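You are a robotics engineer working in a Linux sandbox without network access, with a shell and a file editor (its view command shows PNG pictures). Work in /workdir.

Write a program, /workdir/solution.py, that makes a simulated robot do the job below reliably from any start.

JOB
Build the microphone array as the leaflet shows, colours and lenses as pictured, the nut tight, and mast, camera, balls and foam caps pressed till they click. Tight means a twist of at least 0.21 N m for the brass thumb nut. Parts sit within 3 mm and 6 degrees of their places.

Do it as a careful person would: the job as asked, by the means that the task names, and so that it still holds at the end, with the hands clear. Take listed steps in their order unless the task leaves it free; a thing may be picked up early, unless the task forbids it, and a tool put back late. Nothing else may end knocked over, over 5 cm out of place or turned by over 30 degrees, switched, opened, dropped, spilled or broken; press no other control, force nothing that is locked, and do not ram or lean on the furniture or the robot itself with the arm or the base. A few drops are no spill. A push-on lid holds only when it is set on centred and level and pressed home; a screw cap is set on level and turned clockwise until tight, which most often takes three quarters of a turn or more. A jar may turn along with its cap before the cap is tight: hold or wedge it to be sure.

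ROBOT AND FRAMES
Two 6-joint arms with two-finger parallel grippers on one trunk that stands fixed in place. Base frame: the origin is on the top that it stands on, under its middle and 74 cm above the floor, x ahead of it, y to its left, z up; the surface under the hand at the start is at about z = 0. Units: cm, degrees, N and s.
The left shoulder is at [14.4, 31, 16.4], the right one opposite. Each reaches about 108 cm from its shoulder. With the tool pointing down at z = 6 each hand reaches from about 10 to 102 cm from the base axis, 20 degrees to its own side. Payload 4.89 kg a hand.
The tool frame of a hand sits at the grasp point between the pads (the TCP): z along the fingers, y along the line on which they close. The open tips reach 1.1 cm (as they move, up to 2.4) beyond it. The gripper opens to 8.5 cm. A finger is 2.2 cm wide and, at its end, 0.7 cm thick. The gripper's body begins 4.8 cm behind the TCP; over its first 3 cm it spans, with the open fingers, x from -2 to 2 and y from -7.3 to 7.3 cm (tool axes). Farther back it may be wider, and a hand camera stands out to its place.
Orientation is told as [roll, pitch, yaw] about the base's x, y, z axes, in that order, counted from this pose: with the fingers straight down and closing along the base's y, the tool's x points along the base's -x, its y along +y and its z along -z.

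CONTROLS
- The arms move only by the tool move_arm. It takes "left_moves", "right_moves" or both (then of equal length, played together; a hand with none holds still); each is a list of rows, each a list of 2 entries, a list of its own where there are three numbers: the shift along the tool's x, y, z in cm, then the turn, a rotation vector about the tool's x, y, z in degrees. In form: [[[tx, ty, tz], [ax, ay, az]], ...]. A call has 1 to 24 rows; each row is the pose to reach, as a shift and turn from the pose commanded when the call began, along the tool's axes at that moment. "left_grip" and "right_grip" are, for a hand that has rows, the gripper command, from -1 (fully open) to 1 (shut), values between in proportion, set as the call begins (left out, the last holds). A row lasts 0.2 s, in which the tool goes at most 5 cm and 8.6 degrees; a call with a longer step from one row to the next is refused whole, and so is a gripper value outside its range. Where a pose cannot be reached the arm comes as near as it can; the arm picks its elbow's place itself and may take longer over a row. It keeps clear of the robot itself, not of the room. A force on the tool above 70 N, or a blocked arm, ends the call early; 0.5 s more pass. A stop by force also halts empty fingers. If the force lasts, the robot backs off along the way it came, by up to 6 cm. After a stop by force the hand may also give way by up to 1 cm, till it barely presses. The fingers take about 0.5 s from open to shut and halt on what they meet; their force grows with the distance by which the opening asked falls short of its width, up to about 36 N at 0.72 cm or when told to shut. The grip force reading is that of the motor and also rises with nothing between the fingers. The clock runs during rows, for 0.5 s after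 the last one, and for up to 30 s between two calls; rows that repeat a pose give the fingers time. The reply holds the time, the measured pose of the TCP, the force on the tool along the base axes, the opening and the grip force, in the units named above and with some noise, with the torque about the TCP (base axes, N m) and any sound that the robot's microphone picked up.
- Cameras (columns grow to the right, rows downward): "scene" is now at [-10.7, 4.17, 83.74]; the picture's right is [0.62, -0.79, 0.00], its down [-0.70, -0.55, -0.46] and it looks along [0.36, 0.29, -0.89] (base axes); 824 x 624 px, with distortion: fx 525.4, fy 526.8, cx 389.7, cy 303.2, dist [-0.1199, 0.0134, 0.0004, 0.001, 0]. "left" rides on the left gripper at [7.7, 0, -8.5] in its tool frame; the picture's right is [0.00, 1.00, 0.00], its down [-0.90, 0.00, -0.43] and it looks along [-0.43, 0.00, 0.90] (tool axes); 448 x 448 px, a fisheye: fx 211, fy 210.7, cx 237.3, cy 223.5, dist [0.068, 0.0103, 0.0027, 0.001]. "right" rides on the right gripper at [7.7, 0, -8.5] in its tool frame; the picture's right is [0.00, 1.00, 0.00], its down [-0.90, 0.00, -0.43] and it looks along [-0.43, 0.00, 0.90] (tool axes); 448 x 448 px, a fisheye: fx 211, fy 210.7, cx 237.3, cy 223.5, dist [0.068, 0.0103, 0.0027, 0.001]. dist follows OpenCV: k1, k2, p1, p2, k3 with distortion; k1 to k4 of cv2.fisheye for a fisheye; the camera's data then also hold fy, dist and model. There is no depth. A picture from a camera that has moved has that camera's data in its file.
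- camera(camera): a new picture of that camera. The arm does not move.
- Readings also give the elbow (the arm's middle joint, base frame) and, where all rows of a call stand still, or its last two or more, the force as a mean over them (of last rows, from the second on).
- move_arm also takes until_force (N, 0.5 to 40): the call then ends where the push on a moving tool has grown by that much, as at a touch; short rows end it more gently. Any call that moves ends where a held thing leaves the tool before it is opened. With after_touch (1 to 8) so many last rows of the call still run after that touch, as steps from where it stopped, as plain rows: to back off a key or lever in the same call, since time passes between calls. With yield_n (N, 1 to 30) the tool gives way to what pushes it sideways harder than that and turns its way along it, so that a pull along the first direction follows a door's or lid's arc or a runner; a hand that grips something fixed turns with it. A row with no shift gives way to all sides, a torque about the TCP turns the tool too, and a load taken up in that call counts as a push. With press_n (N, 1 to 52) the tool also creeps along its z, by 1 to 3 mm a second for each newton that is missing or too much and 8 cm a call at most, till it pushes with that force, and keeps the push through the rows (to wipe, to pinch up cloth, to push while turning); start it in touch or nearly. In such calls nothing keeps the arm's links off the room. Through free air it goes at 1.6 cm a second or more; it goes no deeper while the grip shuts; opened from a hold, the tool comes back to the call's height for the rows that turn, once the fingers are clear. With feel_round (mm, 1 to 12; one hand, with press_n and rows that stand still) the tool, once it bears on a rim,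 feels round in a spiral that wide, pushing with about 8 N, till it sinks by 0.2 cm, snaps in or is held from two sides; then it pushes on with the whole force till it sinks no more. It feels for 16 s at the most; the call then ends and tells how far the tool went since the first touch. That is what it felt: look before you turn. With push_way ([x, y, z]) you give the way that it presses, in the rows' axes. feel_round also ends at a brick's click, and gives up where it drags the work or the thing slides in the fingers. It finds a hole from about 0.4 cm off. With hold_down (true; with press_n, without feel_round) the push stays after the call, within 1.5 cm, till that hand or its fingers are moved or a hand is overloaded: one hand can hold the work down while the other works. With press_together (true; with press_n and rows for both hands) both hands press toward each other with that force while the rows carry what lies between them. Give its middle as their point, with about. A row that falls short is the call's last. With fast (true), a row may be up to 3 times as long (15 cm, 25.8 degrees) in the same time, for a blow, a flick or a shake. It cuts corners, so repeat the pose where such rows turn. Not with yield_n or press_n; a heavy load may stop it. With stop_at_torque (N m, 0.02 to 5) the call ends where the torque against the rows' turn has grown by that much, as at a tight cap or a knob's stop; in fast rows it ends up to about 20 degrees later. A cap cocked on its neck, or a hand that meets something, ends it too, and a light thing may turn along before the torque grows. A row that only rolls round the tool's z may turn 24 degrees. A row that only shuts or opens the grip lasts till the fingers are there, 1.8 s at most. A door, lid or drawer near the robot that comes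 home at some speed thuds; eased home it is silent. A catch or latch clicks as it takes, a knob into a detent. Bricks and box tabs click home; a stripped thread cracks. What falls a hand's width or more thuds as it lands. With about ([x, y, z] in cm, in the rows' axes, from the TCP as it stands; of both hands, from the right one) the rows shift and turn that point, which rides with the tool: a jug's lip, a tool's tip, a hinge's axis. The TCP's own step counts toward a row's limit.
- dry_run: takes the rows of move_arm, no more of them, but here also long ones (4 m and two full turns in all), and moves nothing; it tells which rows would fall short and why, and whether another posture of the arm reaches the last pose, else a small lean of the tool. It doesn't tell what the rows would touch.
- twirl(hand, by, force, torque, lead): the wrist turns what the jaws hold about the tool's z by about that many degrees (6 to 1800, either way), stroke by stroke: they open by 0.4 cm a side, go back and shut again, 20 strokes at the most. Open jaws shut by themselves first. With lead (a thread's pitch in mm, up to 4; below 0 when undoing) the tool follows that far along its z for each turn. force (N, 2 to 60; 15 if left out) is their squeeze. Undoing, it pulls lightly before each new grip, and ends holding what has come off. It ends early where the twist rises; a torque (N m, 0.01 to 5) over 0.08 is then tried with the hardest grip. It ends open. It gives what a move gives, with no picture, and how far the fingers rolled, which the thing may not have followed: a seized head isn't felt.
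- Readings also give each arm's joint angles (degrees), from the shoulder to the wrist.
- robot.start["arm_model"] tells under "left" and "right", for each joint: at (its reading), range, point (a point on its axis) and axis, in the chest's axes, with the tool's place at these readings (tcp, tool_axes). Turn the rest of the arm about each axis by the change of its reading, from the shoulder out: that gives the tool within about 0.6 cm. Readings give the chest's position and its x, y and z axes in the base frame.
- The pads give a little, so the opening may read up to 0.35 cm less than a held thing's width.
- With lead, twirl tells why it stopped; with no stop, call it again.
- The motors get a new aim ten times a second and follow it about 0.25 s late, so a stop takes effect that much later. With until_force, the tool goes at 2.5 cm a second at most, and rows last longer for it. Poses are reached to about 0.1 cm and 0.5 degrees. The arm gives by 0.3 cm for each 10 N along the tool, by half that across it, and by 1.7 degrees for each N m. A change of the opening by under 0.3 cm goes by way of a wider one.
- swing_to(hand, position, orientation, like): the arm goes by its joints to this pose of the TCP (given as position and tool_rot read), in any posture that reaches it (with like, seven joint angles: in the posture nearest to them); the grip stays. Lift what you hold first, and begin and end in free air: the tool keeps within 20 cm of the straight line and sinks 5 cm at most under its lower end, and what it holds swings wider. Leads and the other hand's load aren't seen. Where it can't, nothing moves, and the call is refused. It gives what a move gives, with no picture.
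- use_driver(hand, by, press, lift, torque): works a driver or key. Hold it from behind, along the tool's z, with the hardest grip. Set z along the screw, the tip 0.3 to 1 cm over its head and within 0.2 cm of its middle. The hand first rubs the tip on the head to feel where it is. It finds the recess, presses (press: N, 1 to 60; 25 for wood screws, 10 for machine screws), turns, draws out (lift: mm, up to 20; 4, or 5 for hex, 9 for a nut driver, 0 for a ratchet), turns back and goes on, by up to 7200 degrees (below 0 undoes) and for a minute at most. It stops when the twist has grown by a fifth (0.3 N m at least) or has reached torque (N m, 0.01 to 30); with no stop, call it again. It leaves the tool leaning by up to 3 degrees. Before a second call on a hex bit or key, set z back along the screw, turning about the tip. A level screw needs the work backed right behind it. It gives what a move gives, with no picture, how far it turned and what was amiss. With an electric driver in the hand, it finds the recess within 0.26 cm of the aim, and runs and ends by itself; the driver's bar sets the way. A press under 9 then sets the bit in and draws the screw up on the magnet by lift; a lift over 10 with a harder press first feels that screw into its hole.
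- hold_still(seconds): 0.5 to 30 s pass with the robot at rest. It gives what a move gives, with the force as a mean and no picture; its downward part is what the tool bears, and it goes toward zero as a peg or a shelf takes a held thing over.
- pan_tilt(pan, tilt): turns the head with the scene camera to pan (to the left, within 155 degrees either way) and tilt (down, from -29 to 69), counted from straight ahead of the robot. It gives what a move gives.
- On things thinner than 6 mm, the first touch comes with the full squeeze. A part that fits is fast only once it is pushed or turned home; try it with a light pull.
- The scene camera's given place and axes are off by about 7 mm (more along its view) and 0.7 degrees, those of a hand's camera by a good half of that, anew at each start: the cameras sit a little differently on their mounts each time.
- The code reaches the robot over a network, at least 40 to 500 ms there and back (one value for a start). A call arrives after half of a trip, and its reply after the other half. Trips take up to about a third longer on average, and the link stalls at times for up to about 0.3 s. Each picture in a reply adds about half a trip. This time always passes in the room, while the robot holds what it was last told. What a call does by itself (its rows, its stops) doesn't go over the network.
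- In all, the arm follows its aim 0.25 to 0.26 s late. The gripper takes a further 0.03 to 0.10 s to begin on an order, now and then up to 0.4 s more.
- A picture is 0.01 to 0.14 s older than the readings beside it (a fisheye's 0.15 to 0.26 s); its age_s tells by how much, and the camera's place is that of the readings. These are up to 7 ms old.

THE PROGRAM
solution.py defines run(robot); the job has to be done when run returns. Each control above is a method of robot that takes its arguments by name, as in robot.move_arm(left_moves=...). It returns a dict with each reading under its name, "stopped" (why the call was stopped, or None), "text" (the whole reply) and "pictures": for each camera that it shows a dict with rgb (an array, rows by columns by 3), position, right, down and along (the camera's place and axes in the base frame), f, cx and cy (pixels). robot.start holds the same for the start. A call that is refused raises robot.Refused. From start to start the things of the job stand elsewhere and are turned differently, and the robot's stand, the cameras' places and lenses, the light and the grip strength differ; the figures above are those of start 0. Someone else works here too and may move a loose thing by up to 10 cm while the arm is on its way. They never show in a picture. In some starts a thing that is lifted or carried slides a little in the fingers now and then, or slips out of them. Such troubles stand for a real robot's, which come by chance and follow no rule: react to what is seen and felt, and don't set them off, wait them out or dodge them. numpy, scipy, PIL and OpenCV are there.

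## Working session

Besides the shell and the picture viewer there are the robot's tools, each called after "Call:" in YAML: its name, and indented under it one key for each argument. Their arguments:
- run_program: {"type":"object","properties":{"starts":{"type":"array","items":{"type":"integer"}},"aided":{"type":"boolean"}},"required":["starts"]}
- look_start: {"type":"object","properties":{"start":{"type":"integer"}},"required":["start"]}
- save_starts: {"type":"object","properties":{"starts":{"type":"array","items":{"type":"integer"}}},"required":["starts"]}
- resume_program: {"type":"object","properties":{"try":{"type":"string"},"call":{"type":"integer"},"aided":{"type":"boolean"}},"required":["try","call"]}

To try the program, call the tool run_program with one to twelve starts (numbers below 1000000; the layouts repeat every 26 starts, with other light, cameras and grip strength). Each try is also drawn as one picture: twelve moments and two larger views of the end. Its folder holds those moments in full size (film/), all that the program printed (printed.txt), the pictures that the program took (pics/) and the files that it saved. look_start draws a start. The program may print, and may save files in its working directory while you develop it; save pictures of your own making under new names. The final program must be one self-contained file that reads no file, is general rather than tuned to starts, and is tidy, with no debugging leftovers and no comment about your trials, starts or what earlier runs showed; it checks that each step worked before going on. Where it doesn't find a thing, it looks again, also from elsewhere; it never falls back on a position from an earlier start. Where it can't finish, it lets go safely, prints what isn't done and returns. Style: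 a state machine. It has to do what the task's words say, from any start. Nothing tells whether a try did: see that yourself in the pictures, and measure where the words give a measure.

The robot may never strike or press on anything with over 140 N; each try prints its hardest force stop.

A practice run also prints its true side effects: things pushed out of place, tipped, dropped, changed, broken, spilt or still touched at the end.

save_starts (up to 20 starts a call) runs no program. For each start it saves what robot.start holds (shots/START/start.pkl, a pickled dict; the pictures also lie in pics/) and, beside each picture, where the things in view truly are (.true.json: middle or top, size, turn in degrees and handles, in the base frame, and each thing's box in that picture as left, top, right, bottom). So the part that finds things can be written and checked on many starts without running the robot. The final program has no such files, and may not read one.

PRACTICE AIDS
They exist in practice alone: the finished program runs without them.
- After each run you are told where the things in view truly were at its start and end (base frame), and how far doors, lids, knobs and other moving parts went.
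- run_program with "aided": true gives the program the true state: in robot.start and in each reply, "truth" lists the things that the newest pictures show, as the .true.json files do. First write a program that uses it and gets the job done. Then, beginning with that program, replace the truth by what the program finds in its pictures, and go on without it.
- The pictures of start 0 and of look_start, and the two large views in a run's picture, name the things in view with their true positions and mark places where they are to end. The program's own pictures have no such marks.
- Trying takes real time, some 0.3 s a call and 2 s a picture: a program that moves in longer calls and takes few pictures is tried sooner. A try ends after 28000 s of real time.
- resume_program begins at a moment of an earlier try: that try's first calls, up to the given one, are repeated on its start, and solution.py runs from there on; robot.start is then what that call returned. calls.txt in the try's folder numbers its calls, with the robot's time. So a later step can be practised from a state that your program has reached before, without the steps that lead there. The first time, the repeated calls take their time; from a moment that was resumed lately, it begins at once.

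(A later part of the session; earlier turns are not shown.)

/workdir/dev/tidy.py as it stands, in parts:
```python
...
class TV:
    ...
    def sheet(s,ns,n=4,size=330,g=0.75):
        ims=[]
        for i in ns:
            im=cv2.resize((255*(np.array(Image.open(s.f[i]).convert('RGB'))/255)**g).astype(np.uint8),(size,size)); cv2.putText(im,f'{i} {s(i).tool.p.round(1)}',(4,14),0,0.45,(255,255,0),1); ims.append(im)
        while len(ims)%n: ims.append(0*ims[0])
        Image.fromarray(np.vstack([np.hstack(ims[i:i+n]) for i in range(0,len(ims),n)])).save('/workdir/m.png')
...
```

Call:
run_program:
  starts: [186,187,188,189,190,191,192,193,194,195]

```text
start 186: the program ran to its end; ended at 1238 s after 671 calls; force stops 0; side effects: none; picture: runs/045_start186/film.png
truly, at the start (base frame, cm): array base middle [23.3, 37.9, 3.4], turned -89.0 degrees; white cross middle [23.6, 61.1, 0.4], turned -3.0 degrees; rubber mount middle [24.7, 24.9, 0.9], turned -88.0 degrees; red pencil microphone middle [31.3, 15.8, 3.7], turned -87.0 degrees; rubber mount middle [25.5, 20.3, 0.9], turned -90.0 degrees; yellow pencil microphone middle [30.7, 26.1, 3.7], turned -87.0 degrees; rubber mount middle [24.7, 15.6, 0.9], turned -94.0 degrees; green pencil microphone middle [31.6, 10.6, 3.7], turned -87.0 degrees; rubber mount middle [23.6, 6.0, 0.9], turned -90.0 degrees; blue pencil microphone middle [31.0, 20.9, 3.7], turned -87.0 degrees; square mast middle [10.4, 61.9, 5.3], turned -120.0 degrees; brass thumb nut middle [16.7, 75.9, 0.8], turned -118.0 degrees; stereo camera middle [40.9, 64.7, 1.7], turned -94.0 degrees; round foam cap middle [9.8, 27.8, 1.9], turned -116.0 degrees; round foam cap middle [18.6, 24.8, 1.9], turned -109.0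 degrees; round foam cap middle [12.5, 20.9, 1.9], turned -69.0 degrees
truly, at the end (base frame, cm): array base middle [47.4, -4.5, 3.4], turned -90.0 degrees; white cross middle [47.4, -4.5, 10.1], turned -89.0 degrees; rubber mount middle [54.0, -11.0, 10.6], turned -90.0 degrees; red pencil microphone middle [40.7, 2.0, 11.8], turned -78.0 degrees; rubber mount middle [53.9, 2.2, 10.6], turned -46.0 degrees; yellow pencil microphone middle [40.9, -11.2, 11.8], turned 95.0 degrees; rubber mount middle [40.9, -11.2, 10.6], turned 103.0 degrees; green pencil microphone middle [54.0, -11.0, 11.8], turned -86.0 degrees; rubber mount middle [40.7, 2.0, 10.6], turned -59.0 degrees; blue pencil microphone middle [53.9, 2.1, 11.8], turned -117.0 degrees; square mast middle [47.4, -4.5, 6.5], turned 91.0 degrees; brass thumb nut middle [47.4, -4.5, 11.3], turned 89.0 degrees; stereo camera middle [41.9, -4.6, 3.4], turned -89.0 degrees; round foam cap middle [40.7, 2.0, 14.8], turned -131.0 degrees; round foam cap middle [53.9, 2.1, 14.8], turned -153.0 degrees; round foam cap middle [54.0, -11.0, 14.8], turned 82.0 degrees

start 187: the program ran to its end; ended at 1390 s after 758 calls; force stops 0; side effects: none; picture: runs/045_start187/film.png
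truly, at the start (base frame, cm): array base middle [28.0, 37.8, 3.4], turned -93.0 degrees; white cross middle [22.5, 58.9, 0.4], turned 3.0 degrees; rubber mount middle [13.7, 28.9, 0.9], turned -79.0 degrees; red pencil microphone middle [33.6, 14.7, 3.7], turned -90.0 degrees; rubber mount middle [26.5, 24.7, 0.9], turned -82.0 degrees; yellow pencil microphone middle [33.6, 25.1, 3.7], turned -90.0 degrees; rubber mount middle [25.3, 15.2, 0.9], turned -74.0 degrees; green pencil microphone middle [33.5, 9.5, 3.7], turned -90.0 degrees; rubber mount middle [25.0, 6.6, 0.9], turned -95.0 degrees; blue pencil microphone middle [33.6, 19.9, 3.7], turned -90.0 degrees; square mast middle [7.9, 65.9, 5.3], turned -105.0 degrees; brass thumb nut middle [27.9, 73.2, 0.8], turned -72.0 degrees; stereo camera middle [40.0, 67.5, 1.7], turned -76.0 degrees; round foam cap middle [20.5, 26.3, 1.9], turned -101.0 degrees; round foam cap middle [8.9, 21.2, 1.9], turned -76.0 degrees; round foam cap middle [14.4, 16.2, 1.9], turned -87.0 degrees
truly, at the end (base frame, cm): array base middle [48.6, -1.6, 3.4], turned -90.0 degrees; white cross middle [48.6, -1.5, 10.1], turned -89.0 degrees; rubber mount middle [41.9, 5.0, 10.6], turned -81.0 degrees; red pencil microphone middle [41.8, 5.0, 11.8], turned -91.0 degrees; rubber mount middle [55.1, 5.1, 10.6], turned -36.0 degrees; yellow pencil microphone middle [42.0, -8.2, 11.8], turned 77.0 degrees; rubber mount middle [55.3, -8.1, 10.6], turned 48.0 degrees; green pencil microphone middle [55.2, -8.1, 11.8], turned -89.0 degrees; rubber mount middle [42.0, -8.2, 10.6], turned -80.0 degrees; blue pencil microphone middle [55.0, 5.2, 11.8], turned -121.0 degrees; square mast middle [48.6, -1.6, 6.5], turned 91.0 degrees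; brass thumb nut middle [48.6, -1.6, 11.3], turned 174.0 degrees; stereo camera middle [43.1, -1.6, 3.4], turned -89.0 degrees; round foam cap middle [42.0, -8.2, 14.8], turned -55.0 degrees; round foam cap middle [41.8, 5.0, 14.8], turned -91.0 degrees; round foam cap middle [55.0, 5.2, 14.8], turned -117.0 degrees
push_home: the ball stopped 0.02 cm over its seat
take: the fingers did not get hold of the cross

start 188: the program ran to its end; ended at 1294 s after 727 calls; force stops 0; side effects: none; picture: runs/045_start188/film.png
truly, at the start (base frame, cm): array base middle [27.8, 40.5, 3.4], turned -90.0 degrees; white cross middle [23.5, 61.5, 0.4], turned 4.0 degrees; rubber mount middle [16.5, 31.9, 0.9], turned -70.0 degrees; red pencil microphone middle [32.7, 16.5, 3.7], turned -90.0 degrees; rubber mount middle [25.2, 28.6, 0.9], turned -94.0 degrees; yellow pencil microphone middle [32.7, 26.9, 3.7], turned -90.0 degrees; rubber mount middle [24.7, 22.0, 0.9], turned -106.0 degrees; green pencil microphone middle [32.7, 11.3, 3.7], turned -90.0 degrees; rubber mount middle [14.0, 14.4, 0.9], turned -95.0 degrees; blue pencil microphone middle [32.7, 21.7, 3.7], turned -90.0 degrees; square mast middle [11.1, 64.2, 5.3], turned -68.0 degrees; brass thumb nut middle [18.5, 75.0, 0.8], turned -113.0 degrees; stereo camera middle [44.6, 73.6, 1.7], turned -95.0 degrees; round foam cap middle [10.0, 30.7, 1.9], turned -84.0 degrees; round foam cap middle [16.0, 20.4, 1.9], turned -73.0 degrees; round foam cap middle [10.6, 25.4, 1.9], turned -62.0 degrees
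truly, at the end (base frame, cm): array base middle [46.9, -7.1, 3.4], turned -90.0 degrees; white cross middle [46.9, -7.1, 10.1], turned -90.0 degrees; rubber mount middle [40.4, -13.7, 10.6], turned 24.0 degrees; red pencil microphone middle [40.2, -0.5, 11.8], turned -89.0 degrees; rubber mount middle [53.5, -13.6, 10.6], turned -78.0 degrees; yellow pencil microphone middle [40.4, -13.7, 11.8], turned 102.0 degrees; rubber mount middle [53.4, -0.4, 10.6], turned -58.0 degrees; green pencil microphone middle [53.5, -13.6, 11.8], turned -91.0 degrees; rubber mount middle [40.2, -0.5, 10.6], turned -60.0 degrees; blue pencil microphone middle [53.3, -0.4, 11.8], turned -120.0 degrees; square mast middle [46.9, -7.1, 6.5], turned -180.0 degrees; brass thumb nut middle [46.9, -7.1, 11.3], turned 94.0 degrees; stereo camera middle [41.4, -7.0, 3.4], turned -90.0 degrees; round foam cap middle [53.3, -0.4, 14.8], turned -129.0 degrees; round foam cap middle [40.4, -13.7, 14.8], turned 78.0 degrees; round foam cap middle [53.5, -13.6, 14.8], turned -152.0 degrees
take: the fingers did not get hold of the cross
approach: there is no way to take the cap

start 189: the program ran to its end; ended at 1260 s after 689 calls; force stops 0; side effects: none; picture: runs/045_start189/film.png
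truly, at the start (base frame, cm): array base middle [24.4, 39.4, 3.4], turned -99.0 degrees; white cross middle [21.9, 58.9, 0.4], turned 0.0 degrees; rubber mount middle [26.3, 25.3, 0.9], turned -90.0 degrees; red pencil microphone middle [31.9, 12.2, 3.7], turned -93.0 degrees; rubber mount middle [24.7, 20.2, 0.9], turned -88.0 degrees; yellow pencil microphone middle [32.4, 22.6, 3.7], turned -93.0 degrees; rubber mount middle [25.5, 14.9, 0.9], turned -93.0 degrees; green pencil microphone middle [31.7, 7.0, 3.7], turned -93.0 degrees; rubber mount middle [12.7, 12.4, 0.9], turned -70.0 degrees; blue pencil microphone middle [32.2, 17.4, 3.7], turned -93.0 degrees; square mast middle [12.9, 74.5, 5.3], turned -84.0 degrees; brass thumb nut middle [22.8, 73.6, 0.8], turned -107.0 degrees; stereo camera middle [38.2, 71.6, 1.7], turned -128.0 degrees; round foam cap middle [19.7, 26.4, 1.9], turned -67.0 degrees; round foam cap middle [19.7, 19.8, 1.9], turned -72.0 degrees; round foam cap middle [17.7, 14.8, 1.9], turned -94.0 degrees
truly, at the end (base frame, cm): array base middle [46.9, -3.0, 3.4], turned -90.0 degrees; white cross middle [46.9, -3.1, 10.1], turned -90.0 degrees; rubber mount middle [40.2, -9.7, 10.6], turned -90.0 degrees; red pencil microphone middle [40.2, 3.5, 11.8], turned -94.0 degrees; rubber mount middle [53.4, -9.7, 10.6], turned 30.0 degrees; yellow pencil microphone middle [40.2, -9.7, 11.8], turned 87.0 degrees; rubber mount middle [53.4, 3.5, 10.6], turned -92.0 degrees; green pencil microphone middle [53.4, -9.7, 11.8], turned -93.0 degrees; rubber mount middle [40.2, 3.6, 10.6], turned -120.0 degrees; blue pencil microphone middle [53.5, 3.5, 11.8], turned -124.0 degrees; square mast middle [46.9, -3.0, 6.5], turned 180.0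 degrees; brass thumb nut middle [46.9, -3.0, 11.3], turned 116.0 degrees; stereo camera middle [41.4, -3.0, 3.4], turned -90.0 degrees; round foam cap middle [40.2, 3.5, 14.8], turned -68.0 degrees; round foam cap middle [40.2, -9.7, 14.8], turned 108.0 degrees; round foam cap middle [53.4, -9.7, 14.8], turned -138.0 degrees

start 190: the program ran to its end; ended at 1426 s after 720 calls; force stops 0; side effects: none; picture: runs/045_start190/film.png
truly, at the start (base frame, cm): array base middle [24.1, 39.3, 3.4], turned -78.0 degrees; white cross middle [21.0, 59.6, 0.4], turned 9.0 degrees; rubber mount middle [26.7, 26.4, 0.9], turned -90.0 degrees; red pencil microphone middle [35.4, 14.4, 3.7], turned -123.0 degrees; rubber mount middle [24.9, 19.6, 0.9], turned -95.0 degrees; yellow pencil microphone middle [41.0, 23.1, 3.7], turned -123.0 degrees; rubber mount middle [13.7, 17.0, 0.9], turned -124.0 degrees; green pencil microphone middle [32.6, 10.0, 3.7], turned -123.0 degrees; rubber mount middle [26.1, 6.2, 0.9], turned -93.0 degrees; blue pencil microphone middle [38.2, 18.8, 3.7], turned -123.0 degrees; square mast middle [18.3, 72.7, 5.3], turned -116.0 degrees; brass thumb nut middle [23.8, 78.1, 0.8], turned -84.0 degrees; stereo camera middle [36.0, 78.8, 1.7], turned -65.0 degrees; round foam cap middle [8.8, 31.2, 1.9], turned -123.0 degrees; round foam cap middle [7.8, 22.6, 1.9], turned -124.0 degrees; round foam cap middle [19.0, 21.8, 1.9], turned -89.0 degrees
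truly, at the end (base frame, cm): array base middle [46.8, -4.6, 3.4], turned -90.0 degrees; white cross middle [46.8, -4.6, 10.1], turned -90.0 degrees; rubber mount middle [40.1, 2.0, 10.6], turned -70.0 degrees; red pencil microphone middle [40.1, 2.0, 11.8], turned -91.0 degrees; rubber mount middle [40.2, -11.3, 10.6], turned -12.0 degrees; yellow pencil microphone middle [40.3, -11.3, 11.8], turned 88.0 degrees; rubber mount middle [53.4, -11.2, 10.6], turned -110.0 degrees; green pencil microphone middle [53.4, -11.2, 11.8], turned 179.0 degrees; rubber mount middle [53.3, 2.1, 10.6], turned -49.0 degrees; blue pencil microphone middle [53.4, 2.1, 11.8], turned -134.0 degrees; square mast middle [46.8, -4.6, 6.5], turned 91.0 degrees; brass thumb nut middle [46.8, -4.6, 11.3], turned 140.0 degrees; stereo camera middle [41.3, -4.6, 3.4], turned -90.0 degrees; round foam cap middle [53.4, 2.1, 14.8], turned -167.0 degrees; round foam cap middle [53.4, -11.2, 14.8], turned 27.0 degrees; round foam cap middle [40.3, -11.3, 14.8], turned -43.0 degrees

start 191: the program ran to its end; ended at 1937 s after 1030 calls; force stops 0; side effects: none; picture: runs/045_start191/film.png
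truly, at the start (base frame, cm): array base middle [25.9, 41.4, 3.4], turned -82.0 degrees; white cross middle [27.6, 60.1, 0.4], turned 0.0 degrees; rubber mount middle [13.6, 27.4, 0.9], turned -59.0 degrees; red pencil microphone middle [36.1, 17.2, 3.7], turned -81.0 degrees; rubber mount middle [26.4, 20.4, 0.9], turned -95.0 degrees; yellow pencil microphone middle [34.5, 27.5, 3.7], turned -81.0 degrees; rubber mount middle [25.5, 15.7, 0.9], turned -96.0 degrees; green pencil microphone middle [36.9, 12.1, 3.7], turned -81.0 degrees; rubber mount middle [28.3, 6.8, 0.9], turned -88.0 degrees; blue pencil microphone middle [35.3, 22.4, 3.7], turned -81.0 degrees; square mast middle [10.5, 60.0, 5.3], turned -121.0 degrees; brass thumb nut middle [22.9, 77.7, 0.8], turned -113.0 degrees; stereo camera middle [29.2, 75.7, 1.7], turned -88.0 degrees; round foam cap middle [22.9, 28.2, 1.9], turned -104.0 degrees; round foam cap middle [17.2, 21.4, 1.9], turned -116.0 degrees; round foam cap middle [5.9, 22.1, 1.9], turned -119.0 degrees
truly, at the end (base frame, cm): array base middle [47.4, -3.8, 3.4], turned -90.0 degrees; white cross middle [47.4, -3.8, 10.1], turned -90.0 degrees; rubber mount middle [40.8, -10.4, 10.6], turned 16.0 degrees; red pencil microphone middle [40.9, 2.8, 11.8], turned 134.0 degrees; rubber mount middle [54.1, 2.8, 10.6], turned -60.0 degrees; yellow pencil microphone middle [40.8, -10.4, 11.8], turned -22.0 degrees; rubber mount middle [54.1, -10.5, 10.6], turned -60.0 degrees; green pencil microphone middle [54.1, -10.5, 11.8], turned -100.0 degrees; rubber mount middle [40.9, 2.8, 10.6], turned -70.0 degrees; blue pencil microphone middle [54.1, 2.9, 11.8], turned -6.0 degrees; square mast middle [47.4, -3.8, 6.5], turned 90.0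 degrees; brass thumb nut middle [47.4, -3.8, 11.3], turned 109.0 degrees; stereo camera middle [41.9, -3.8, 3.4], turned -90.0 degrees; round foam cap middle [19.1, -3.8, 1.9], turned 37.0 degrees; round foam cap middle [17.2, 21.4, 1.9], turned -116.0 degrees; round foam cap middle [26.3, 4.1, 1.5], turned -167.0 degrees
sight: the camera is not where it was
carry: the right arm stopped short: stopped in row 7 (right hand): the held thing left the tool; the commanded pose is now the measured one
push_home: the cap stopped 1.81 cm over its seat
push_home: the cap stopped 1.45 cm over its seat
push_home: the cap stopped 1.63 cm over its seat
push_home: the cap stopped 1.72 cm over its seat
push_home: the cap stopped 1.88 cm over its seat
push_home: the cap stopped 2.03 cm over its seat
push_home: the cap stopped 1.66 cm over its seat
push_home: the cap stopped 1.52 cm over its seat
sight: the cap is not where it was
aim: the cross is not where it was
choose: the cap has been taken too often
Not done: fitting the cap, fitting the cap, fitting the cap, fitting the cap

start 192: the program ran to its end; ended at 1322 s after 772 calls; force stops 0; side effects: none; picture: runs/045_start192/film.png
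truly, at the start (base frame, cm): array base middle [21.8, 40.0, 3.4], turned -82.0 degrees; white cross middle [28.8, 60.2, 0.4], turned 3.0 degrees; rubber mount middle [30.0, 27.4, 0.9], turned -63.0 degrees; red pencil microphone middle [37.3, 16.8, 3.7], turned -89.0 degrees; rubber mount middle [26.3, 19.7, 0.9], turned -76.0 degrees; yellow pencil microphone middle [37.2, 27.2, 3.7], turned -89.0 degrees; rubber mount middle [25.2, 14.1, 0.9], turned -74.0 degrees; green pencil microphone middle [37.3, 11.6, 3.7], turned -89.0 degrees; rubber mount middle [30.6, 14.1, 0.9], turned -121.0 degrees; blue pencil microphone middle [37.2, 22.0, 3.7], turned -89.0 degrees; square mast middle [13.3, 67.5, 5.3], turned -54.0 degrees; brass thumb nut middle [14.7, 72.6, 0.8], turned -68.0 degrees; stereo camera middle [26.2, 78.9, 1.7], turned -68.0 degrees; round foam cap middle [24.1, 26.0, 1.9], turned -88.0 degrees; round foam cap middle [11.2, 20.7, 1.9], turned -66.0 degrees; round foam cap middle [20.0, 20.2, 1.9], turned -108.0 degrees
truly, at the end (base frame, cm): array base middle [47.5, -4.4, 3.4], turned -90.0 degrees; white cross middle [47.5, -4.4, 10.1], turned -90.0 degrees; rubber mount middle [40.9, 2.3, 10.6], turned -90.0 degrees; red pencil microphone middle [40.9, 2.3, 11.8], turned -90.0 degrees; rubber mount middle [54.1, -11.0, 10.6], turned -82.0 degrees; yellow pencil microphone middle [40.8, -11.0, 11.8], turned 90.0 degrees; rubber mount middle [54.1, 2.1, 10.6], turned -30.0 degrees; green pencil microphone middle [54.2, -11.0, 11.8], turned -86.0 degrees; rubber mount middle [40.8, -11.0, 10.6], turned -43.0 degrees; blue pencil microphone middle [54.1, 2.1, 11.8], turned 12.0 degrees; square mast middle [47.5, -4.4, 6.5], turned -180.0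 degrees; brass thumb nut middle [47.5, -4.4, 11.3], turned 138.0 degrees; stereo camera middle [42.0, -4.4, 3.4], turned -90.0 degrees; round foam cap middle [54.2, -11.0, 14.8], turned 76.0 degrees; round foam cap middle [40.8, -11.0, 14.8], turned -23.0 degrees; round foam cap middle [54.1, 2.1, 14.8], turned -139.0 degrees
sight: the mount is not where it was
push_home: the blue microphone stopped 1.89 cm over its seat

start 193: the program ran to its end; ended at 1189 s after 675 calls; force stops 0; side effects: none; picture: runs/045_start193/film.png
truly, at the start (base frame, cm): array base middle [22.5, 37.8, 3.4], turned -90.0 degrees; white cross middle [13.5, 58.2, 0.4], turned 6.0 degrees; rubber mount middle [33.7, 34.4, 0.9], turned -73.0 degrees; red pencil microphone middle [33.1, 16.1, 3.7], turned -89.0 degrees; rubber mount middle [23.8, 20.5, 0.9], turned -82.0 degrees; yellow pencil microphone middle [32.9, 26.5, 3.7], turned -89.0 degrees; rubber mount middle [12.7, 12.6, 0.9], turned -89.0 degrees; green pencil microphone middle [33.1, 10.9, 3.7], turned -89.0 degrees; rubber mount middle [26.9, 7.0, 0.9], turned -117.0 degrees; blue pencil microphone middle [33.0, 21.3, 3.7], turned -89.0 degrees; square mast middle [18.4, 74.8, 5.3], turned -98.0 degrees; brass thumb nut middle [35.4, 66.2, 0.8], turned -107.0 degrees; stereo camera middle [26.8, 70.3, 1.7], turned -62.0 degrees; round foam cap middle [23.5, 26.2, 1.9], turned -59.0 degrees; round foam cap middle [17.5, 24.3, 1.9], turned -82.0 degrees; round foam cap middle [13.9, 18.1, 1.9], turned -61.0 degrees
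truly, at the end (base frame, cm): array base middle [47.9, -3.4, 3.4], turned -90.0 degrees; white cross middle [47.8, -3.4, 10.1], turned -90.0 degrees; rubber mount middle [41.3, 3.3, 10.6], turned -60.0 degrees; red pencil microphone middle [41.3, 3.2, 11.8], turned -89.0 degrees; rubber mount middle [54.5, -10.1, 10.6], turned 120.0 degrees; yellow pencil microphone middle [41.3, -10.0, 11.8], turned 101.0 degrees; rubber mount middle [54.5, 3.2, 10.6], turned -91.0 degrees; green pencil microphone middle [54.5, -10.1, 11.8], turned -88.0 degrees; rubber mount middle [41.3, -10.0, 10.6], turned -131.0 degrees; blue pencil microphone middle [54.5, 3.2, 11.8], turned -119.0 degrees; square mast middle [47.9, -3.4, 6.5], turned 180.0 degrees; brass thumb nut middle [47.9, -3.4, 11.3], turned 143.0 degrees; stereo camera middle [42.4, -3.4, 3.4], turned -90.0 degrees; round foam cap middle [54.5, 3.2, 14.8], turned -45.0 degrees; round foam cap middle [54.5, -10.1, 14.8], turned -128.0 degrees; round foam cap middle [41.3, -10.0, 14.8], turned 103.0 degrees

start 194: the program ran to its end; ended at 1347 s after 719 calls; force stops 0; side effects: none; picture: runs/045_start194/film.png
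truly, at the start (base frame, cm): array base middle [22.4, 40.3, 3.4], turned -106.0 degrees; white cross middle [26.7, 60.3, 0.4], turned 1.0 degrees; rubber mount middle [24.0, 25.7, 0.9], turned -74.0 degrees; red pencil microphone middle [31.6, 15.4, 3.7], turned -88.0 degrees; rubber mount middle [25.5, 20.3, 0.9], turned -90.0 degrees; yellow pencil microphone middle [31.2, 25.8, 3.7], turned -88.0 degrees; rubber mount middle [25.0, 13.4, 0.9], turned -99.0 degrees; green pencil microphone middle [31.9, 10.2, 3.7], turned -88.0 degrees; rubber mount middle [25.3, 8.3, 0.9], turned -89.0 degrees; blue pencil microphone middle [31.4, 20.6, 3.7], turned -88.0 degrees; square mast middle [9.2, 72.5, 5.3], turned -66.0 degrees; brass thumb nut middle [13.0, 60.4, 0.8], turned -53.0 degrees; stereo camera middle [22.2, 78.2, 1.7], turned -53.0 degrees; round foam cap middle [13.9, 27.6, 1.9], turned -94.0 degrees; round foam cap middle [8.2, 26.6, 1.9], turned -72.0 degrees; round foam cap middle [12.4, 11.6, 1.9], turned -112.0 degrees
truly, at the end (base frame, cm): array base middle [47.2, -4.8, 3.4], turned -91.0 degrees; white cross middle [47.2, -4.8, 10.1], turned -91.0 degrees; rubber mount middle [40.7, 1.9, 10.6], turned -75.0 degrees; red pencil microphone middle [40.7, 2.0, 11.8], turned -88.0 degrees; rubber mount middle [40.5, -11.2, 10.6], turned -106.0 degrees; yellow pencil microphone middle [40.5, -11.2, 11.8], turned 92.0 degrees; rubber mount middle [53.9, 1.6, 10.6], turned -61.0 degrees; green pencil microphone middle [53.7, -11.5, 11.8], turned -89.0 degrees; rubber mount middle [53.7, -11.5, 10.6], turned 164.0 degrees; blue pencil microphone middle [53.9, 1.5, 11.8], turned -111.0 degrees; square mast middle [47.2, -4.8, 6.5], turned 179.0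 degrees; brass thumb nut middle [47.2, -4.8, 11.3], turned 151.0 degrees; stereo camera middle [41.7, -4.8, 3.4], turned -91.0 degrees; round foam cap middle [53.7, -11.5, 14.8], turned 55.0 degrees; round foam cap middle [53.9, 1.5, 14.8], turned -120.0 degrees; round foam cap middle [40.5, -11.2, 14.8], turned -65.0 degrees

start 195: the program ran to its end; ended at 1364 s after 766 calls; force stops 0; side effects: none; picture: runs/045_start195/film.png
truly, at the start (base frame, cm): array base middle [21.8, 40.0, 3.4], turned -65.0 degrees; white cross middle [25.6, 60.0, 0.4], turned 1.0 degrees; rubber mount middle [24.5, 26.3, 0.9], turned -83.0 degrees; red pencil microphone middle [32.8, 13.0, 3.7], turned -80.0 degrees; rubber mount middle [24.2, 19.6, 0.9], turned -98.0 degrees; yellow pencil microphone middle [31.0, 23.2, 3.7], turned -80.0 degrees; rubber mount middle [23.9, 13.3, 0.9], turned -82.0 degrees; green pencil microphone middle [33.7, 7.9, 3.7], turned -80.0 degrees; rubber mount middle [25.3, 7.2, 0.9], turned -84.0 degrees; blue pencil microphone middle [31.9, 18.1, 3.7], turned -80.0 degrees; square mast middle [8.6, 70.2, 5.3], turned -88.0 degrees; brass thumb nut middle [23.1, 74.2, 0.8], turned -77.0 degrees; stereo camera middle [32.3, 79.4, 1.7], turned -113.0 degrees; round foam cap middle [15.1, 25.5, 1.9], turned -102.0 degrees; round foam cap middle [16.9, 19.8, 1.9], turned -87.0 degrees; round foam cap middle [9.6, 17.0, 1.9], turned -99.0 degrees
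truly, at the end (base frame, cm): array base middle [52.2, -1.5, 3.4], turned -91.0 degrees; white cross middle [52.2, -1.5, 10.1], turned -91.0 degrees; rubber mount middle [58.8, 5.0, 10.6], turned -36.0 degrees; red pencil microphone middle [45.6, 5.2, 11.8], turned -96.0 degrees; rubber mount middle [58.7, -8.2, 10.6], turned 22.0 degrees; yellow pencil microphone middle [45.5, -8.0, 11.8], turned -21.0 degrees; rubber mount middle [45.6, 5.2, 10.6], turned -62.0 degrees; green pencil microphone middle [58.7, -8.2, 11.8], turned 172.0 degrees; rubber mount middle [45.5, -8.0, 10.6], turned -65.0 degrees; blue pencil microphone middle [58.8, 5.0, 11.8], turned -114.0 degrees; square mast middle [52.2, -1.5, 6.5], turned 89.0 degrees; brass thumb nut middle [52.2, -1.5, 11.3], turned 144.0 degrees; stereo camera middle [46.7, -1.4, 3.4], turned -91.0 degrees; round foam cap middle [45.6, 5.2, 14.8], turned -133.0 degrees; round foam cap middle [45.5, -8.0, 14.8], turned -43.0 degrees; round foam cap middle [58.7, -8.2, 14.8], turned 46.0 degrees
carry: the right arm stopped short: stopped in row 10 (right hand): the held thing left the tool; the commanded pose is now the measured one
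```

```bash
cd /workdir && cp solution.py solution_045.py && cat runs/045_start191/printed.txt | head -40; grep -n "feel_round\|press_n" runs/045_start191/calls.txt | tail -30 | cut -c1-420
```

```text
sight: the camera is not where it was
carry: the right arm stopped short: stopped in row 7 (right hand): the held thing left the tool; the commanded pose is now the measured one
push_home: the cap stopped 1.81 cm over its seat
push_home: the cap stopped 1.45 cm over its seat
push_home: the cap stopped 1.63 cm over its seat
push_home: the cap stopped 1.72 cm over its seat
push_home: the cap stopped 1.88 cm over its seat
push_home: the cap stopped 2.03 cm over its seat
push_home: the cap stopped 1.66 cm over its seat
push_home: the cap stopped 1.52 cm over its seat
sight: the cap is not where it was
aim: the cross is not where it was
choose: the cap has been taken too often
Not done: fitting the cap, fitting the cap, fitting the cap, fitting the cap
```

View /workdir/runs/045_start191/film.png

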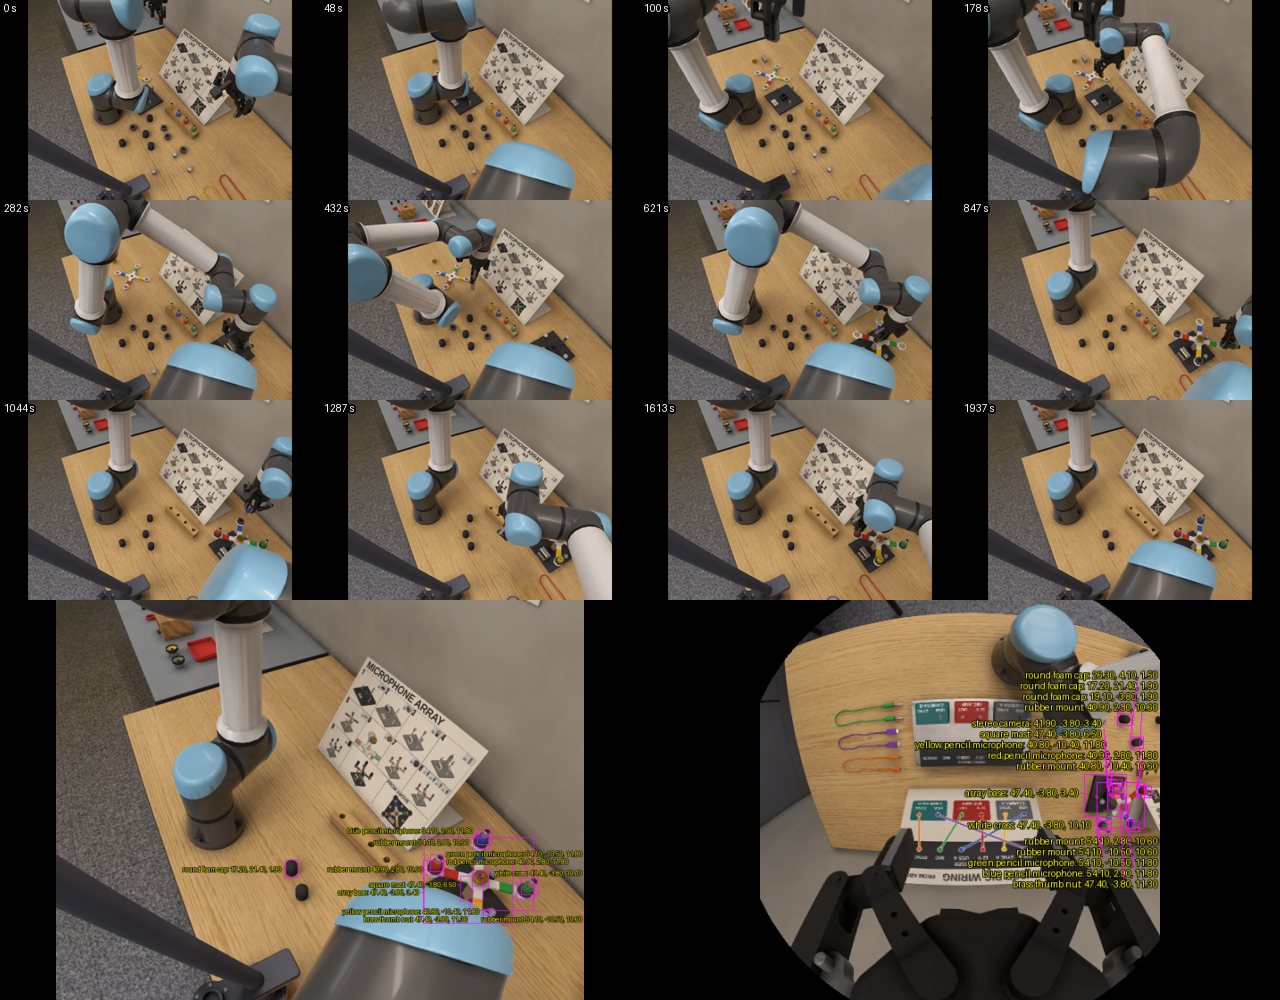

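```bash
cd /workdir && cat src/50_build.py | sed -n 1,700p | grep -n "def " ; grep -n "def push_home" -A75 src/50_build.py; grep -n "def aim" -A50 src/50_build.py
```

```text
21:    def __init__(self, robot):
31:    def begin_step(self):
35:    def run(self):
51:    def step(self):
54:    def other(self, arm):
57:    def nearer_arm(self, part):
60:    def surroundings(self, arm, without=None, other_pose=None):
64:    def load(self, arm):
71:    def travel(self, arm, goal, opening=None, onward=()):
82:    def park(self, arm, goal):
92:    def park_for(self, arm):
97:    def take_over(self, arm):
104:    def view_from(self, arm, place, yaw):
112:    def views_round(self, place, spread, height, swing=0):
118:    def survey(self, arm, swing=0):
122:    def free_spots(self, reach, arms):
134:    def get_bearings(self):
155:    def take_stock(self):
177:    def choose_station(self):
186:        def merit(station):
200:    def search(self):
219:    def search_seat(self, views):
230:    def find_work(self):
241:    def move_work(self, change):
249:    def seats(self):
256:    def stopovers(self, grip, hold):
278:        def leads_on(pose):
284:    def find_perches(self, surroundings):
293:        def leads_on(pose):
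299:    def placings(self, grip, hold, target):
308:    def choose(self):
331:    def hover(self, grip):
337:    def approach(self):
355:    def sight(self):
378:    def lose(self, place, mistaken=False):
389:    def take(self):
419:    def rolled_to_edge(self, view):
427:    def over(self, seat, height):
430:    def lift(self):
445:    def carry(self):
457:    def set_down(self):
475:    def lower(self):
489:    def let_go(self):
496:    def screens(self, without):
500:    def measure_hold(self, view):
517:    def aim(self):
534:    def height(self):
537:    def seated(self):
540:    def insert(self):
549:    def push_home(self):
567:    def tighten(self):
585:    def release(self):
602:    def take_back(self):
617:    def next_step(self):
625:    def recover(self):
642:    def finish(self):
658:def run(robot):
549:    def push_home(self):
550-        """Press the part onto its seat; feel round for the way in if it has caught on a rim."""
551-        arm, step = self.arm, self.step
552-        sag = self.height() - step.entry
553-        if 0.3 < sag < 2.0 and not self.misses:
554-            self.hold = arm.pose.inverse() * (arm.pose * self.hold).shifted(-sag * UP)
555-        elif not self.seated() and 0.2 < self.height() < step.entry + 0.5:
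556-            arm.press(9, feel_round=5)
557-        if not self.seated() and self.height() < max(0.4, step.entry - 0.2):
558-            arm.press(12 if step.frame == "cross" else 20, yield_n=2)
559-        if self.seated():
560-            return self.tighten if step.name == "nut" else self.release
561-        self.misses += 1
562-        if self.misses % 2 == 0:
563-            raise Trouble(f"the {step.name} stopped {self.height():.2f} cm over its seat")
564-        arm.rise(step.entry + 2.0 - self.height(), 0.4)
565-        return self.aim
566-
567-    def tighten(self):
568-        """Screw the nut down until the twist has risen; a nut that locks too early is taken off again."""
569-        arm, axis, turned = self.arm, self.arm.pose.p[:2], 0.0
570-        for _ in range(7):
571-            reply = arm.call("twirl", hand=arm.side, by=720, force=15, lead=10 * PITCH, torque=TWIST)
572-            turned += abs(reply["fingers rolled"])
573-            if "torque asked" in (reply["stopped"] or ""):
574-                break
575-            arm.align(pointing_down([*axis, arm.pose.p[2]], arm.pose.yaw), 0.1)
576-        else:
577-            self.left_undone.append("tightening the nut")
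578-        if turned * PITCH / 360 < THREAD - 0.25:
579-            arm.call("twirl", hand=arm.side, by=-min(1800, turned + 360), force=15, lead=-10 * PITCH)
580-            arm.set_opening(0)
581-            raise Trouble("the nut locked before it was down")
582-        self.seat = self.seat.shifted(-THREAD * UP)
583-        return self.release
584-
585-    def release(self):
586-        """Let go, draw back and see that the part stays on its seat: still clicked in, or else sitting square."""
587-        part, shape = self.part, self.part.kind.shape
588-        part.pose, self.grip.tool = self.seat, self.arm.pose
589-        self.let_go()
590-        fit = fit_shape([self.arm.look()], shape, part.pose, part.free, 0.25, 2, self.screens(part))
591-        square = fit.support > 0.58 and np.linalg.norm(fit.pose.p - part.pose.p) < 0.2 + shape.reach / 300
592-        sits = self.arm.heard_click if self.step.clicks else square or self.step.name == "nut"
593-        if not sits and self.taken_back < MOST_TAKEN_BACK:
594-            return self.take_back
595-        if fit.support < 0.35:
596-            self.lose(part.middle)
597-            raise Trouble(f"the {part.kind.name} is not on its seat")
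598-        if not sits:
599-            self.left_undone.append(f"making sure that the {part.kind.name} sits right")
600-        return self.next_step
601-
602-    def take_back(self):
603-        """Take hold again of a part that does not sit right."""
604-        arm, part = self.arm, self.part
605-        self.taken_back += 1
606-        if not arm.go(self.grip.tool, 0.4, until_force=4):
607-            arm.set_opening(0)
608-        if abs(arm.opening - self.grip.width) < 0.6:
609-            self.hold, part.state = self.grip.tool.inverse() * self.seat, "held"
610-            if self.step.clicks:
611-                return self.push_home
612-        else:
613-            arm.set_opening(self.grip.release)
614-            self.lose(part.middle)
615-        raise Trouble(f"the {part.kind.name} does not sit right")
616-
617-    def next_step(self):
618-        self.part.state = "fitted"
619-        self.steps.pop(0)
620-        self.begin_step()
621-        return self.choose
622-
623-    # ------------------------------------------------------------ trouble and the end
624-
517:    def aim(self):
518-        """Measure where the part and its seat are now."""
519-        arm, step = self.arm, self.step
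520-        view, guide = arm.look(), self.scene.named(step.guide, "fitted")[0]
521-        self.measure_hold(view)
522-        if (arm.pose * self.hold).tilt > 7:
523-            raise Trouble(f"the {step.name} has tipped in the fingers")
524-        free = SLIDE if step.guide == "mast" else SLIDE_TURN
525-        fit = fit_shape([view], guide.kind.shape, guide.pose, free, 0.4, 3, self.screens(guide))
526-        if fit.support < 0.4 or not Part(guide.kind, fit.pose).shows_in(view, 0.6):
527-            self.work_lost = True
528-            raise Trouble(f"the {step.guide} is not where it was")
529-        change = fit.pose * guide.pose.inverse()
530-        self.move_work(change)
531-        self.seat = change * self.seat
532-        return self.insert
533-
534-    def height(self):
535-        return (self.arm.pose * self.hold).p[2] - self.seat.p[2]
536-
537-    def seated(self):
538-        return self.arm.heard_click if self.step.clicks else -0.58 < self.height() < 0.3
539-
540-    def insert(self):
541-        """Bring the part straight down until it meets its seat."""
542-        arm, step = self.arm, self.step
543-        arm.sounds.clear()
544-        if not arm.go(self.over(self.seat, step.entry + 0.5), 0.5, until_force=4):
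545-            arm.align(self.over(self.seat, step.entry + 0.5))
546-            arm.go(self.over(self.seat, -0.7), 0.15, until_force=4 if step.name == "nut" else 7)
547-        return self.push_home
548-
549-    def push_home(self):
550-        """Press the part onto its seat; feel round for the way in if it has caught on a rim."""
551-        arm, step = self.arm, self.step
552-        sag = self.height() - step.entry
553-        if 0.3 < sag < 2.0 and not self.misses:
554-            self.hold = arm.pose.inverse() * (arm.pose * self.hold).shifted(-sag * UP)
555-        elif not self.seated() and 0.2 < self.height() < step.entry + 0.5:
556-            arm.press(9, feel_round=5)
557-        if not self.seated() and self.height() < max(0.4, step.entry - 0.2):
558-            arm.press(12 if step.frame == "cross" else 20, yield_n=2)
559-        if self.seated():
560-            return self.tighten if step.name == "nut" else self.release
561-        self.misses += 1
562-        if self.misses % 2 == 0:
563-            raise Trouble(f"the {step.name} stopped {self.height():.2f} cm over its seat")
564-        arm.rise(step.entry + 2.0 - self.height(), 0.4)
565-        return self.aim
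566-
567-    def tighten(self):
```

```bash
cd /workdir && cat dev/endsheet.py; OMP_NUM_THREADS=1 timeout 200 python3 -m dev.endsheet 045 186:47.4,-4.5 187:48.6,-1.6 188:46.9,-7.1 189:46.9,-3.0 190:46.8,-4.6 192:47.5,-4.4 193:47.9,-3.4 194:47.2,-4.8 195:52.2,-1.5; ls runs/045_start191; ls runs/045_start191/pics | grep png | tail -60 | tr '\n' ' '; tail -3 runs/045_start191/calls.txt | cut -c1-300; sed -n 1,60p dev/tidy.py
```

```text
import sys,glob,os,json,cv2,numpy as np
from PIL import Image
from dev.tidy import *
run=sys.argv[1]; bases=dict((int(a.split(':')[0]),[float(x) for x in a.split(':')[1].split(',')]) for a in sys.argv[2:])
def view(f):
    p=json.load(open(f[:-4]+'.json')); p['rgb']=np.array(Image.open(f).convert('RGB'))
    told=Pose(p['position'],Rotation.from_matrix(np.stack([p['right'],p['down'],p['along']],1)).as_matrix())
    v=View(p,np.zeros(6),told*CAM.inverse(),4.0); v.raw=p['rgb']; return v
def crop(v,c,r,label,size=300):
    c=v.project(np.array(c)); k=size/2/r
    im=cv2.warpAffine(v.raw,np.array([[k,0,size/2-k*c[0]],[0,k,size/2-k*c[1]]]),(size,size),flags=cv2.INTER_CUBIC)
    im=(255*(im/255)**0.75).astype(np.uint8); cv2.putText(im,label,(4,14),0,0.5,(255,255,0),1); return im
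ims=[]
for s,b in bases.items():
    fs=sorted(glob.glob(f'/workdir/runs/{run}_start{s}/pics/*.png'),key=lambda f:int(os.path.basename(f).split('_')[0]))
    vs=[view(f) for f in fs if not os.path.basename(f).startswith('000')][24:]
    over=[v for v in vs if np.linalg.norm(v.tool.p[:2]-b)<1.5 and 10<v.tool.p[2]<19]
    ims.append(crop(over[-1],[*b,5],130,f'{s} after nut'))
    ims.append(crop(vs[-1],[*b,10],150,f'{s} end'))
while len(ims)%4: ims.append(0*ims[0])
Image.fromarray(np.vstack([np.hstack(ims[i:i+4]) for i in range(0,len(ims),4)])).save('/workdir/m.png')
calls.txt
film
film.png
pics
printed.txt
solution.py
540_right.png 546_right.png 557_right.png 563_right.png 569_right.png 575_right.png 584_right.png 590_right.png 596_right.png 602_right.png 611_right.png 618_right.png 625_right.png 631_right.png 638_right.png 643_right.png 648_right.png 655_right.png 665_right.png 670_right.png 676_right.png 686_right.png 690_right.png 696_right.png 701_right.png 707_right.png 713_right.png 722_right.png 739_right.png 744_right.png 749_right.png 755_right.png 763_right.png 782_right.png 787_right.png 792_right.png 797_right.png 807_right.png 824_right.png 829_right.png 835_right.png 840_right.png 847_right.png 864_right.png 869_right.png 876_right.png 881_right.png 889_right.png 906_right.png 911_right.png 916_right.png 921_right.png 930_right.png 947_right.png 952_right.png 957_right.png 962_right.png 973_right.png 991_right.png 996_right.png 1028 1932.0 s camera
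1029 1933.2 s dry_run
1030 1937.2 s move_arm
from dev.use import *
import os
from PIL import Image
CAM=Pose([7.7,0,-8.5],Rotation.from_matrix(np.stack([[0,1,0],[-0.9,0,-0.434],[-0.434,0,0.9]],1)).as_matrix())
class TV:
    def __init__(s,run):
        s.d=glob.glob(f'/workdir/runs/{run}')[0]+'/pics/'
        s.f={int(os.path.basename(f).split('_')[0]):f for f in sorted(glob.glob(s.d+'*.png')) if not os.path.basename(f).startswith('000')}
        s.n=sorted(s.f); s.side={n:s.f[n].split('_')[-1][:-4] for n in s.n}; s.m={'left':np.zeros(6),'right':np.zeros(6)}
        k=next(i for i in range(4,30) if s.side[s.n[i]]=='right'); s.k=k
        c=s.d+'../mount.pkl'
        if os.path.exists(c): s.m=pickle.load(open(c,'rb'))
        else:
            s.m={'left':calibrate([s(n) for n in s.n[k-4:k]],np.zeros(6))[0],'right':calibrate([s(n) for n in s.n[k:k+4]],np.zeros(6))[0]}; pickle.dump(s.m,open(c,'wb'))
    def __call__(s,n,opening=8.5):
        p=json.load(open(s.f[n][:-4]+'.json')); p['rgb']=np.array(Image.open(s.f[n]).convert('RGB'))
        told=Pose(p['position'],Rotation.from_matrix(np.stack([p['right'],p['down'],p['along']],1)).as_matrix())
        v=View(p,s.m[s.side[n]],told*CAM.inverse(),opening); v.n=n; v.picture=p; return v
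    def scene(s):
        sc=Scene([column(p,r,h) for p in ((6,42),(6,-42)) for r,h in ((7.5,3),(6.3,22.5))]+HEAD_PILLAR)
        high=[v for v in (s(n) for n in s.n[4:s.k+12]) if v.eye[2]>28]
        sc.find_leaflet(high); sc.review(high); sc.chart_table(high); return sc
    def sheet(s,ns,n=4,size=330,g=0.75):
        ims=[]
        for i in ns:
            im=cv2.resize((255*(np.array(Image.open(s.f[i]).convert('RGB'))/255)**g).astype(np.uint8),(size,size)); cv2.putText(im,f'{i} {s(i).tool.p.round(1)}',(4,14),0,0.45,(255,255,0),1); ims.append(im)
        while len(ims)%n: ims.append(0*ims[0])
        Image.fromarray(np.vstack([np.hstack(ims[i:i+n]) for i in range(0,len(ims),n)])).save('/workdir/m.png')
def crops(L,n=6,size=220,r=70,g=0.75,ahead=3.0):
    ims=[]; T={}
    for run,ns in L:
        t=T.setdefault(run,TV(run))
        for i in ns:
            v=t(i); c=v.project(v.tool.apply([0,0,ahead])); k=size/2/r
            im=cv2.warpAffine(v.picture['rgb'],np.array([[k,0,size/2-k*c[0]],[0,k,size/2-k*c[1]]]),(size,size),flags=cv2.INTER_CUBIC)
            im=(255*(im/255)**g).astype(np.uint8); cv2.putText(im,f'{run[9:]}/{i} z{v.tool.p[2]:.1f}',(4,14),0,0.45,(255,255,0),1); ims.append(im)
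    mont(ims,n)
```

View /workdir/m.png

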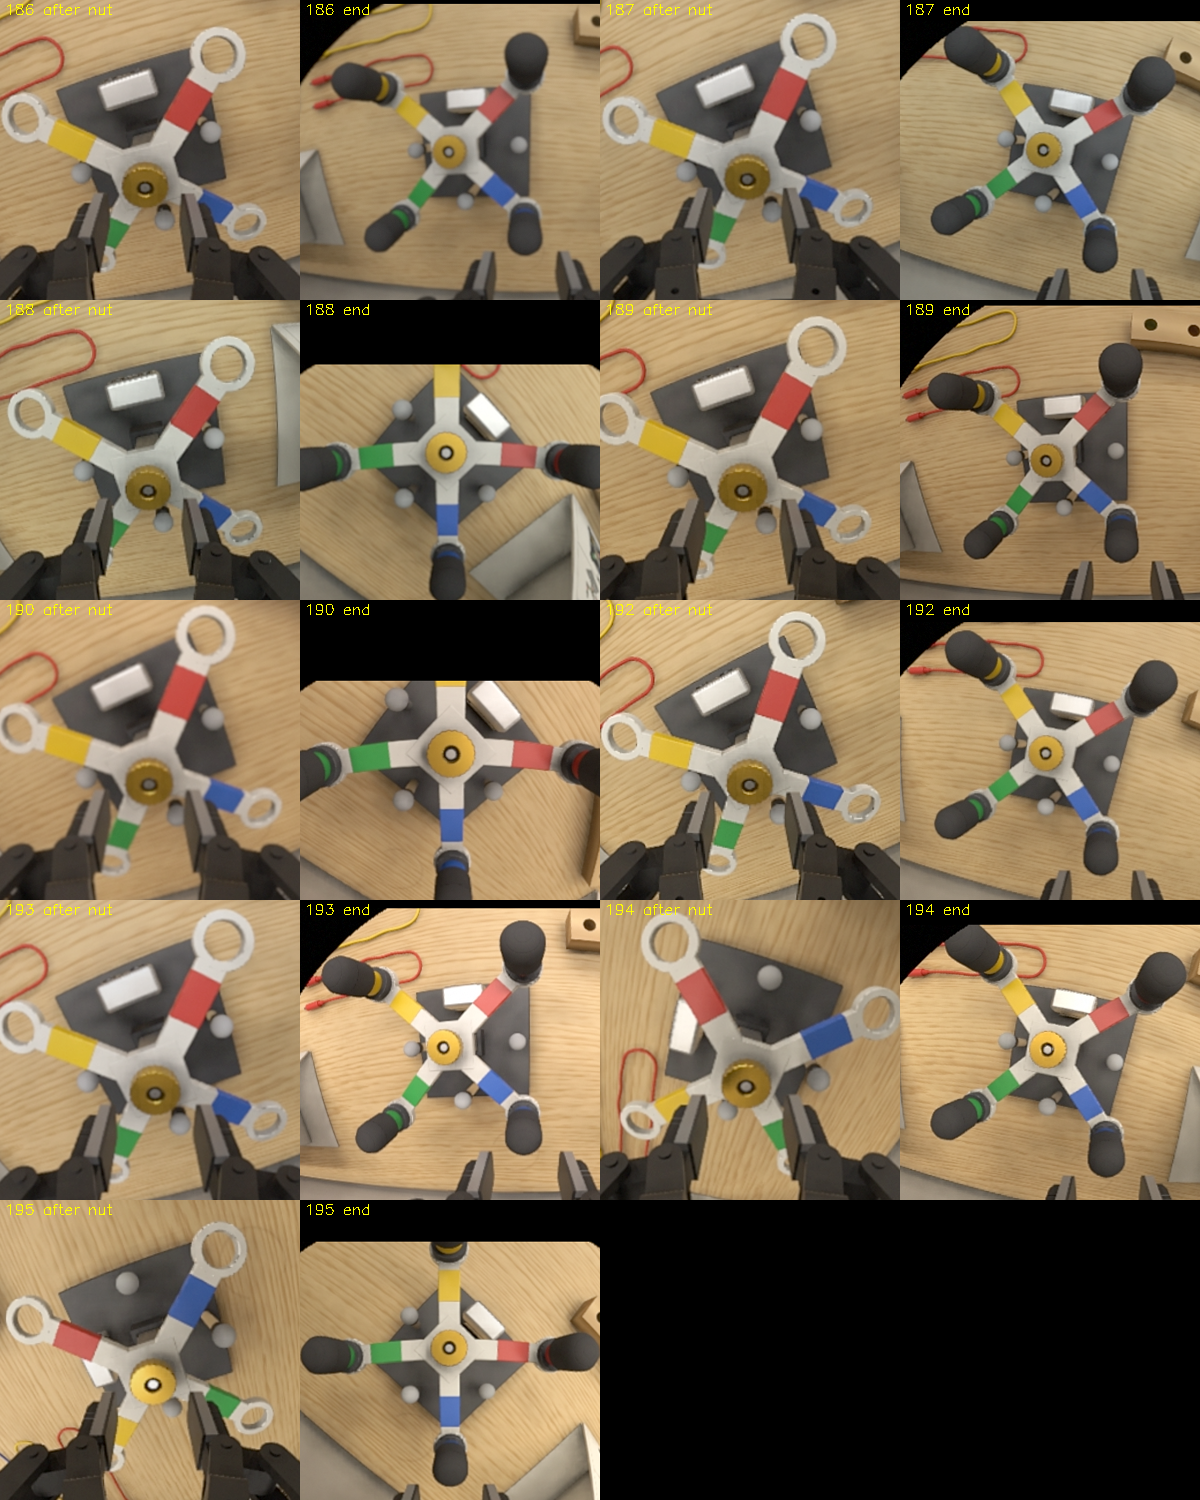

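```bash
cd /workdir && cat > /tmp/v.py <<'E'
from dev.tidy import *
t=TV('045_start191')
t.sheet([655,665,670,676,686,690,696,701,707,713,722,739,744,749,755,763,782,787,792,797],n=5,size=300)
E
PYTHONPATH=$PYTHONPATH:/workdir OMP_NUM_THREADS=1 timeout 200 python3 /tmp/v.py
```

```text
(no output)
```

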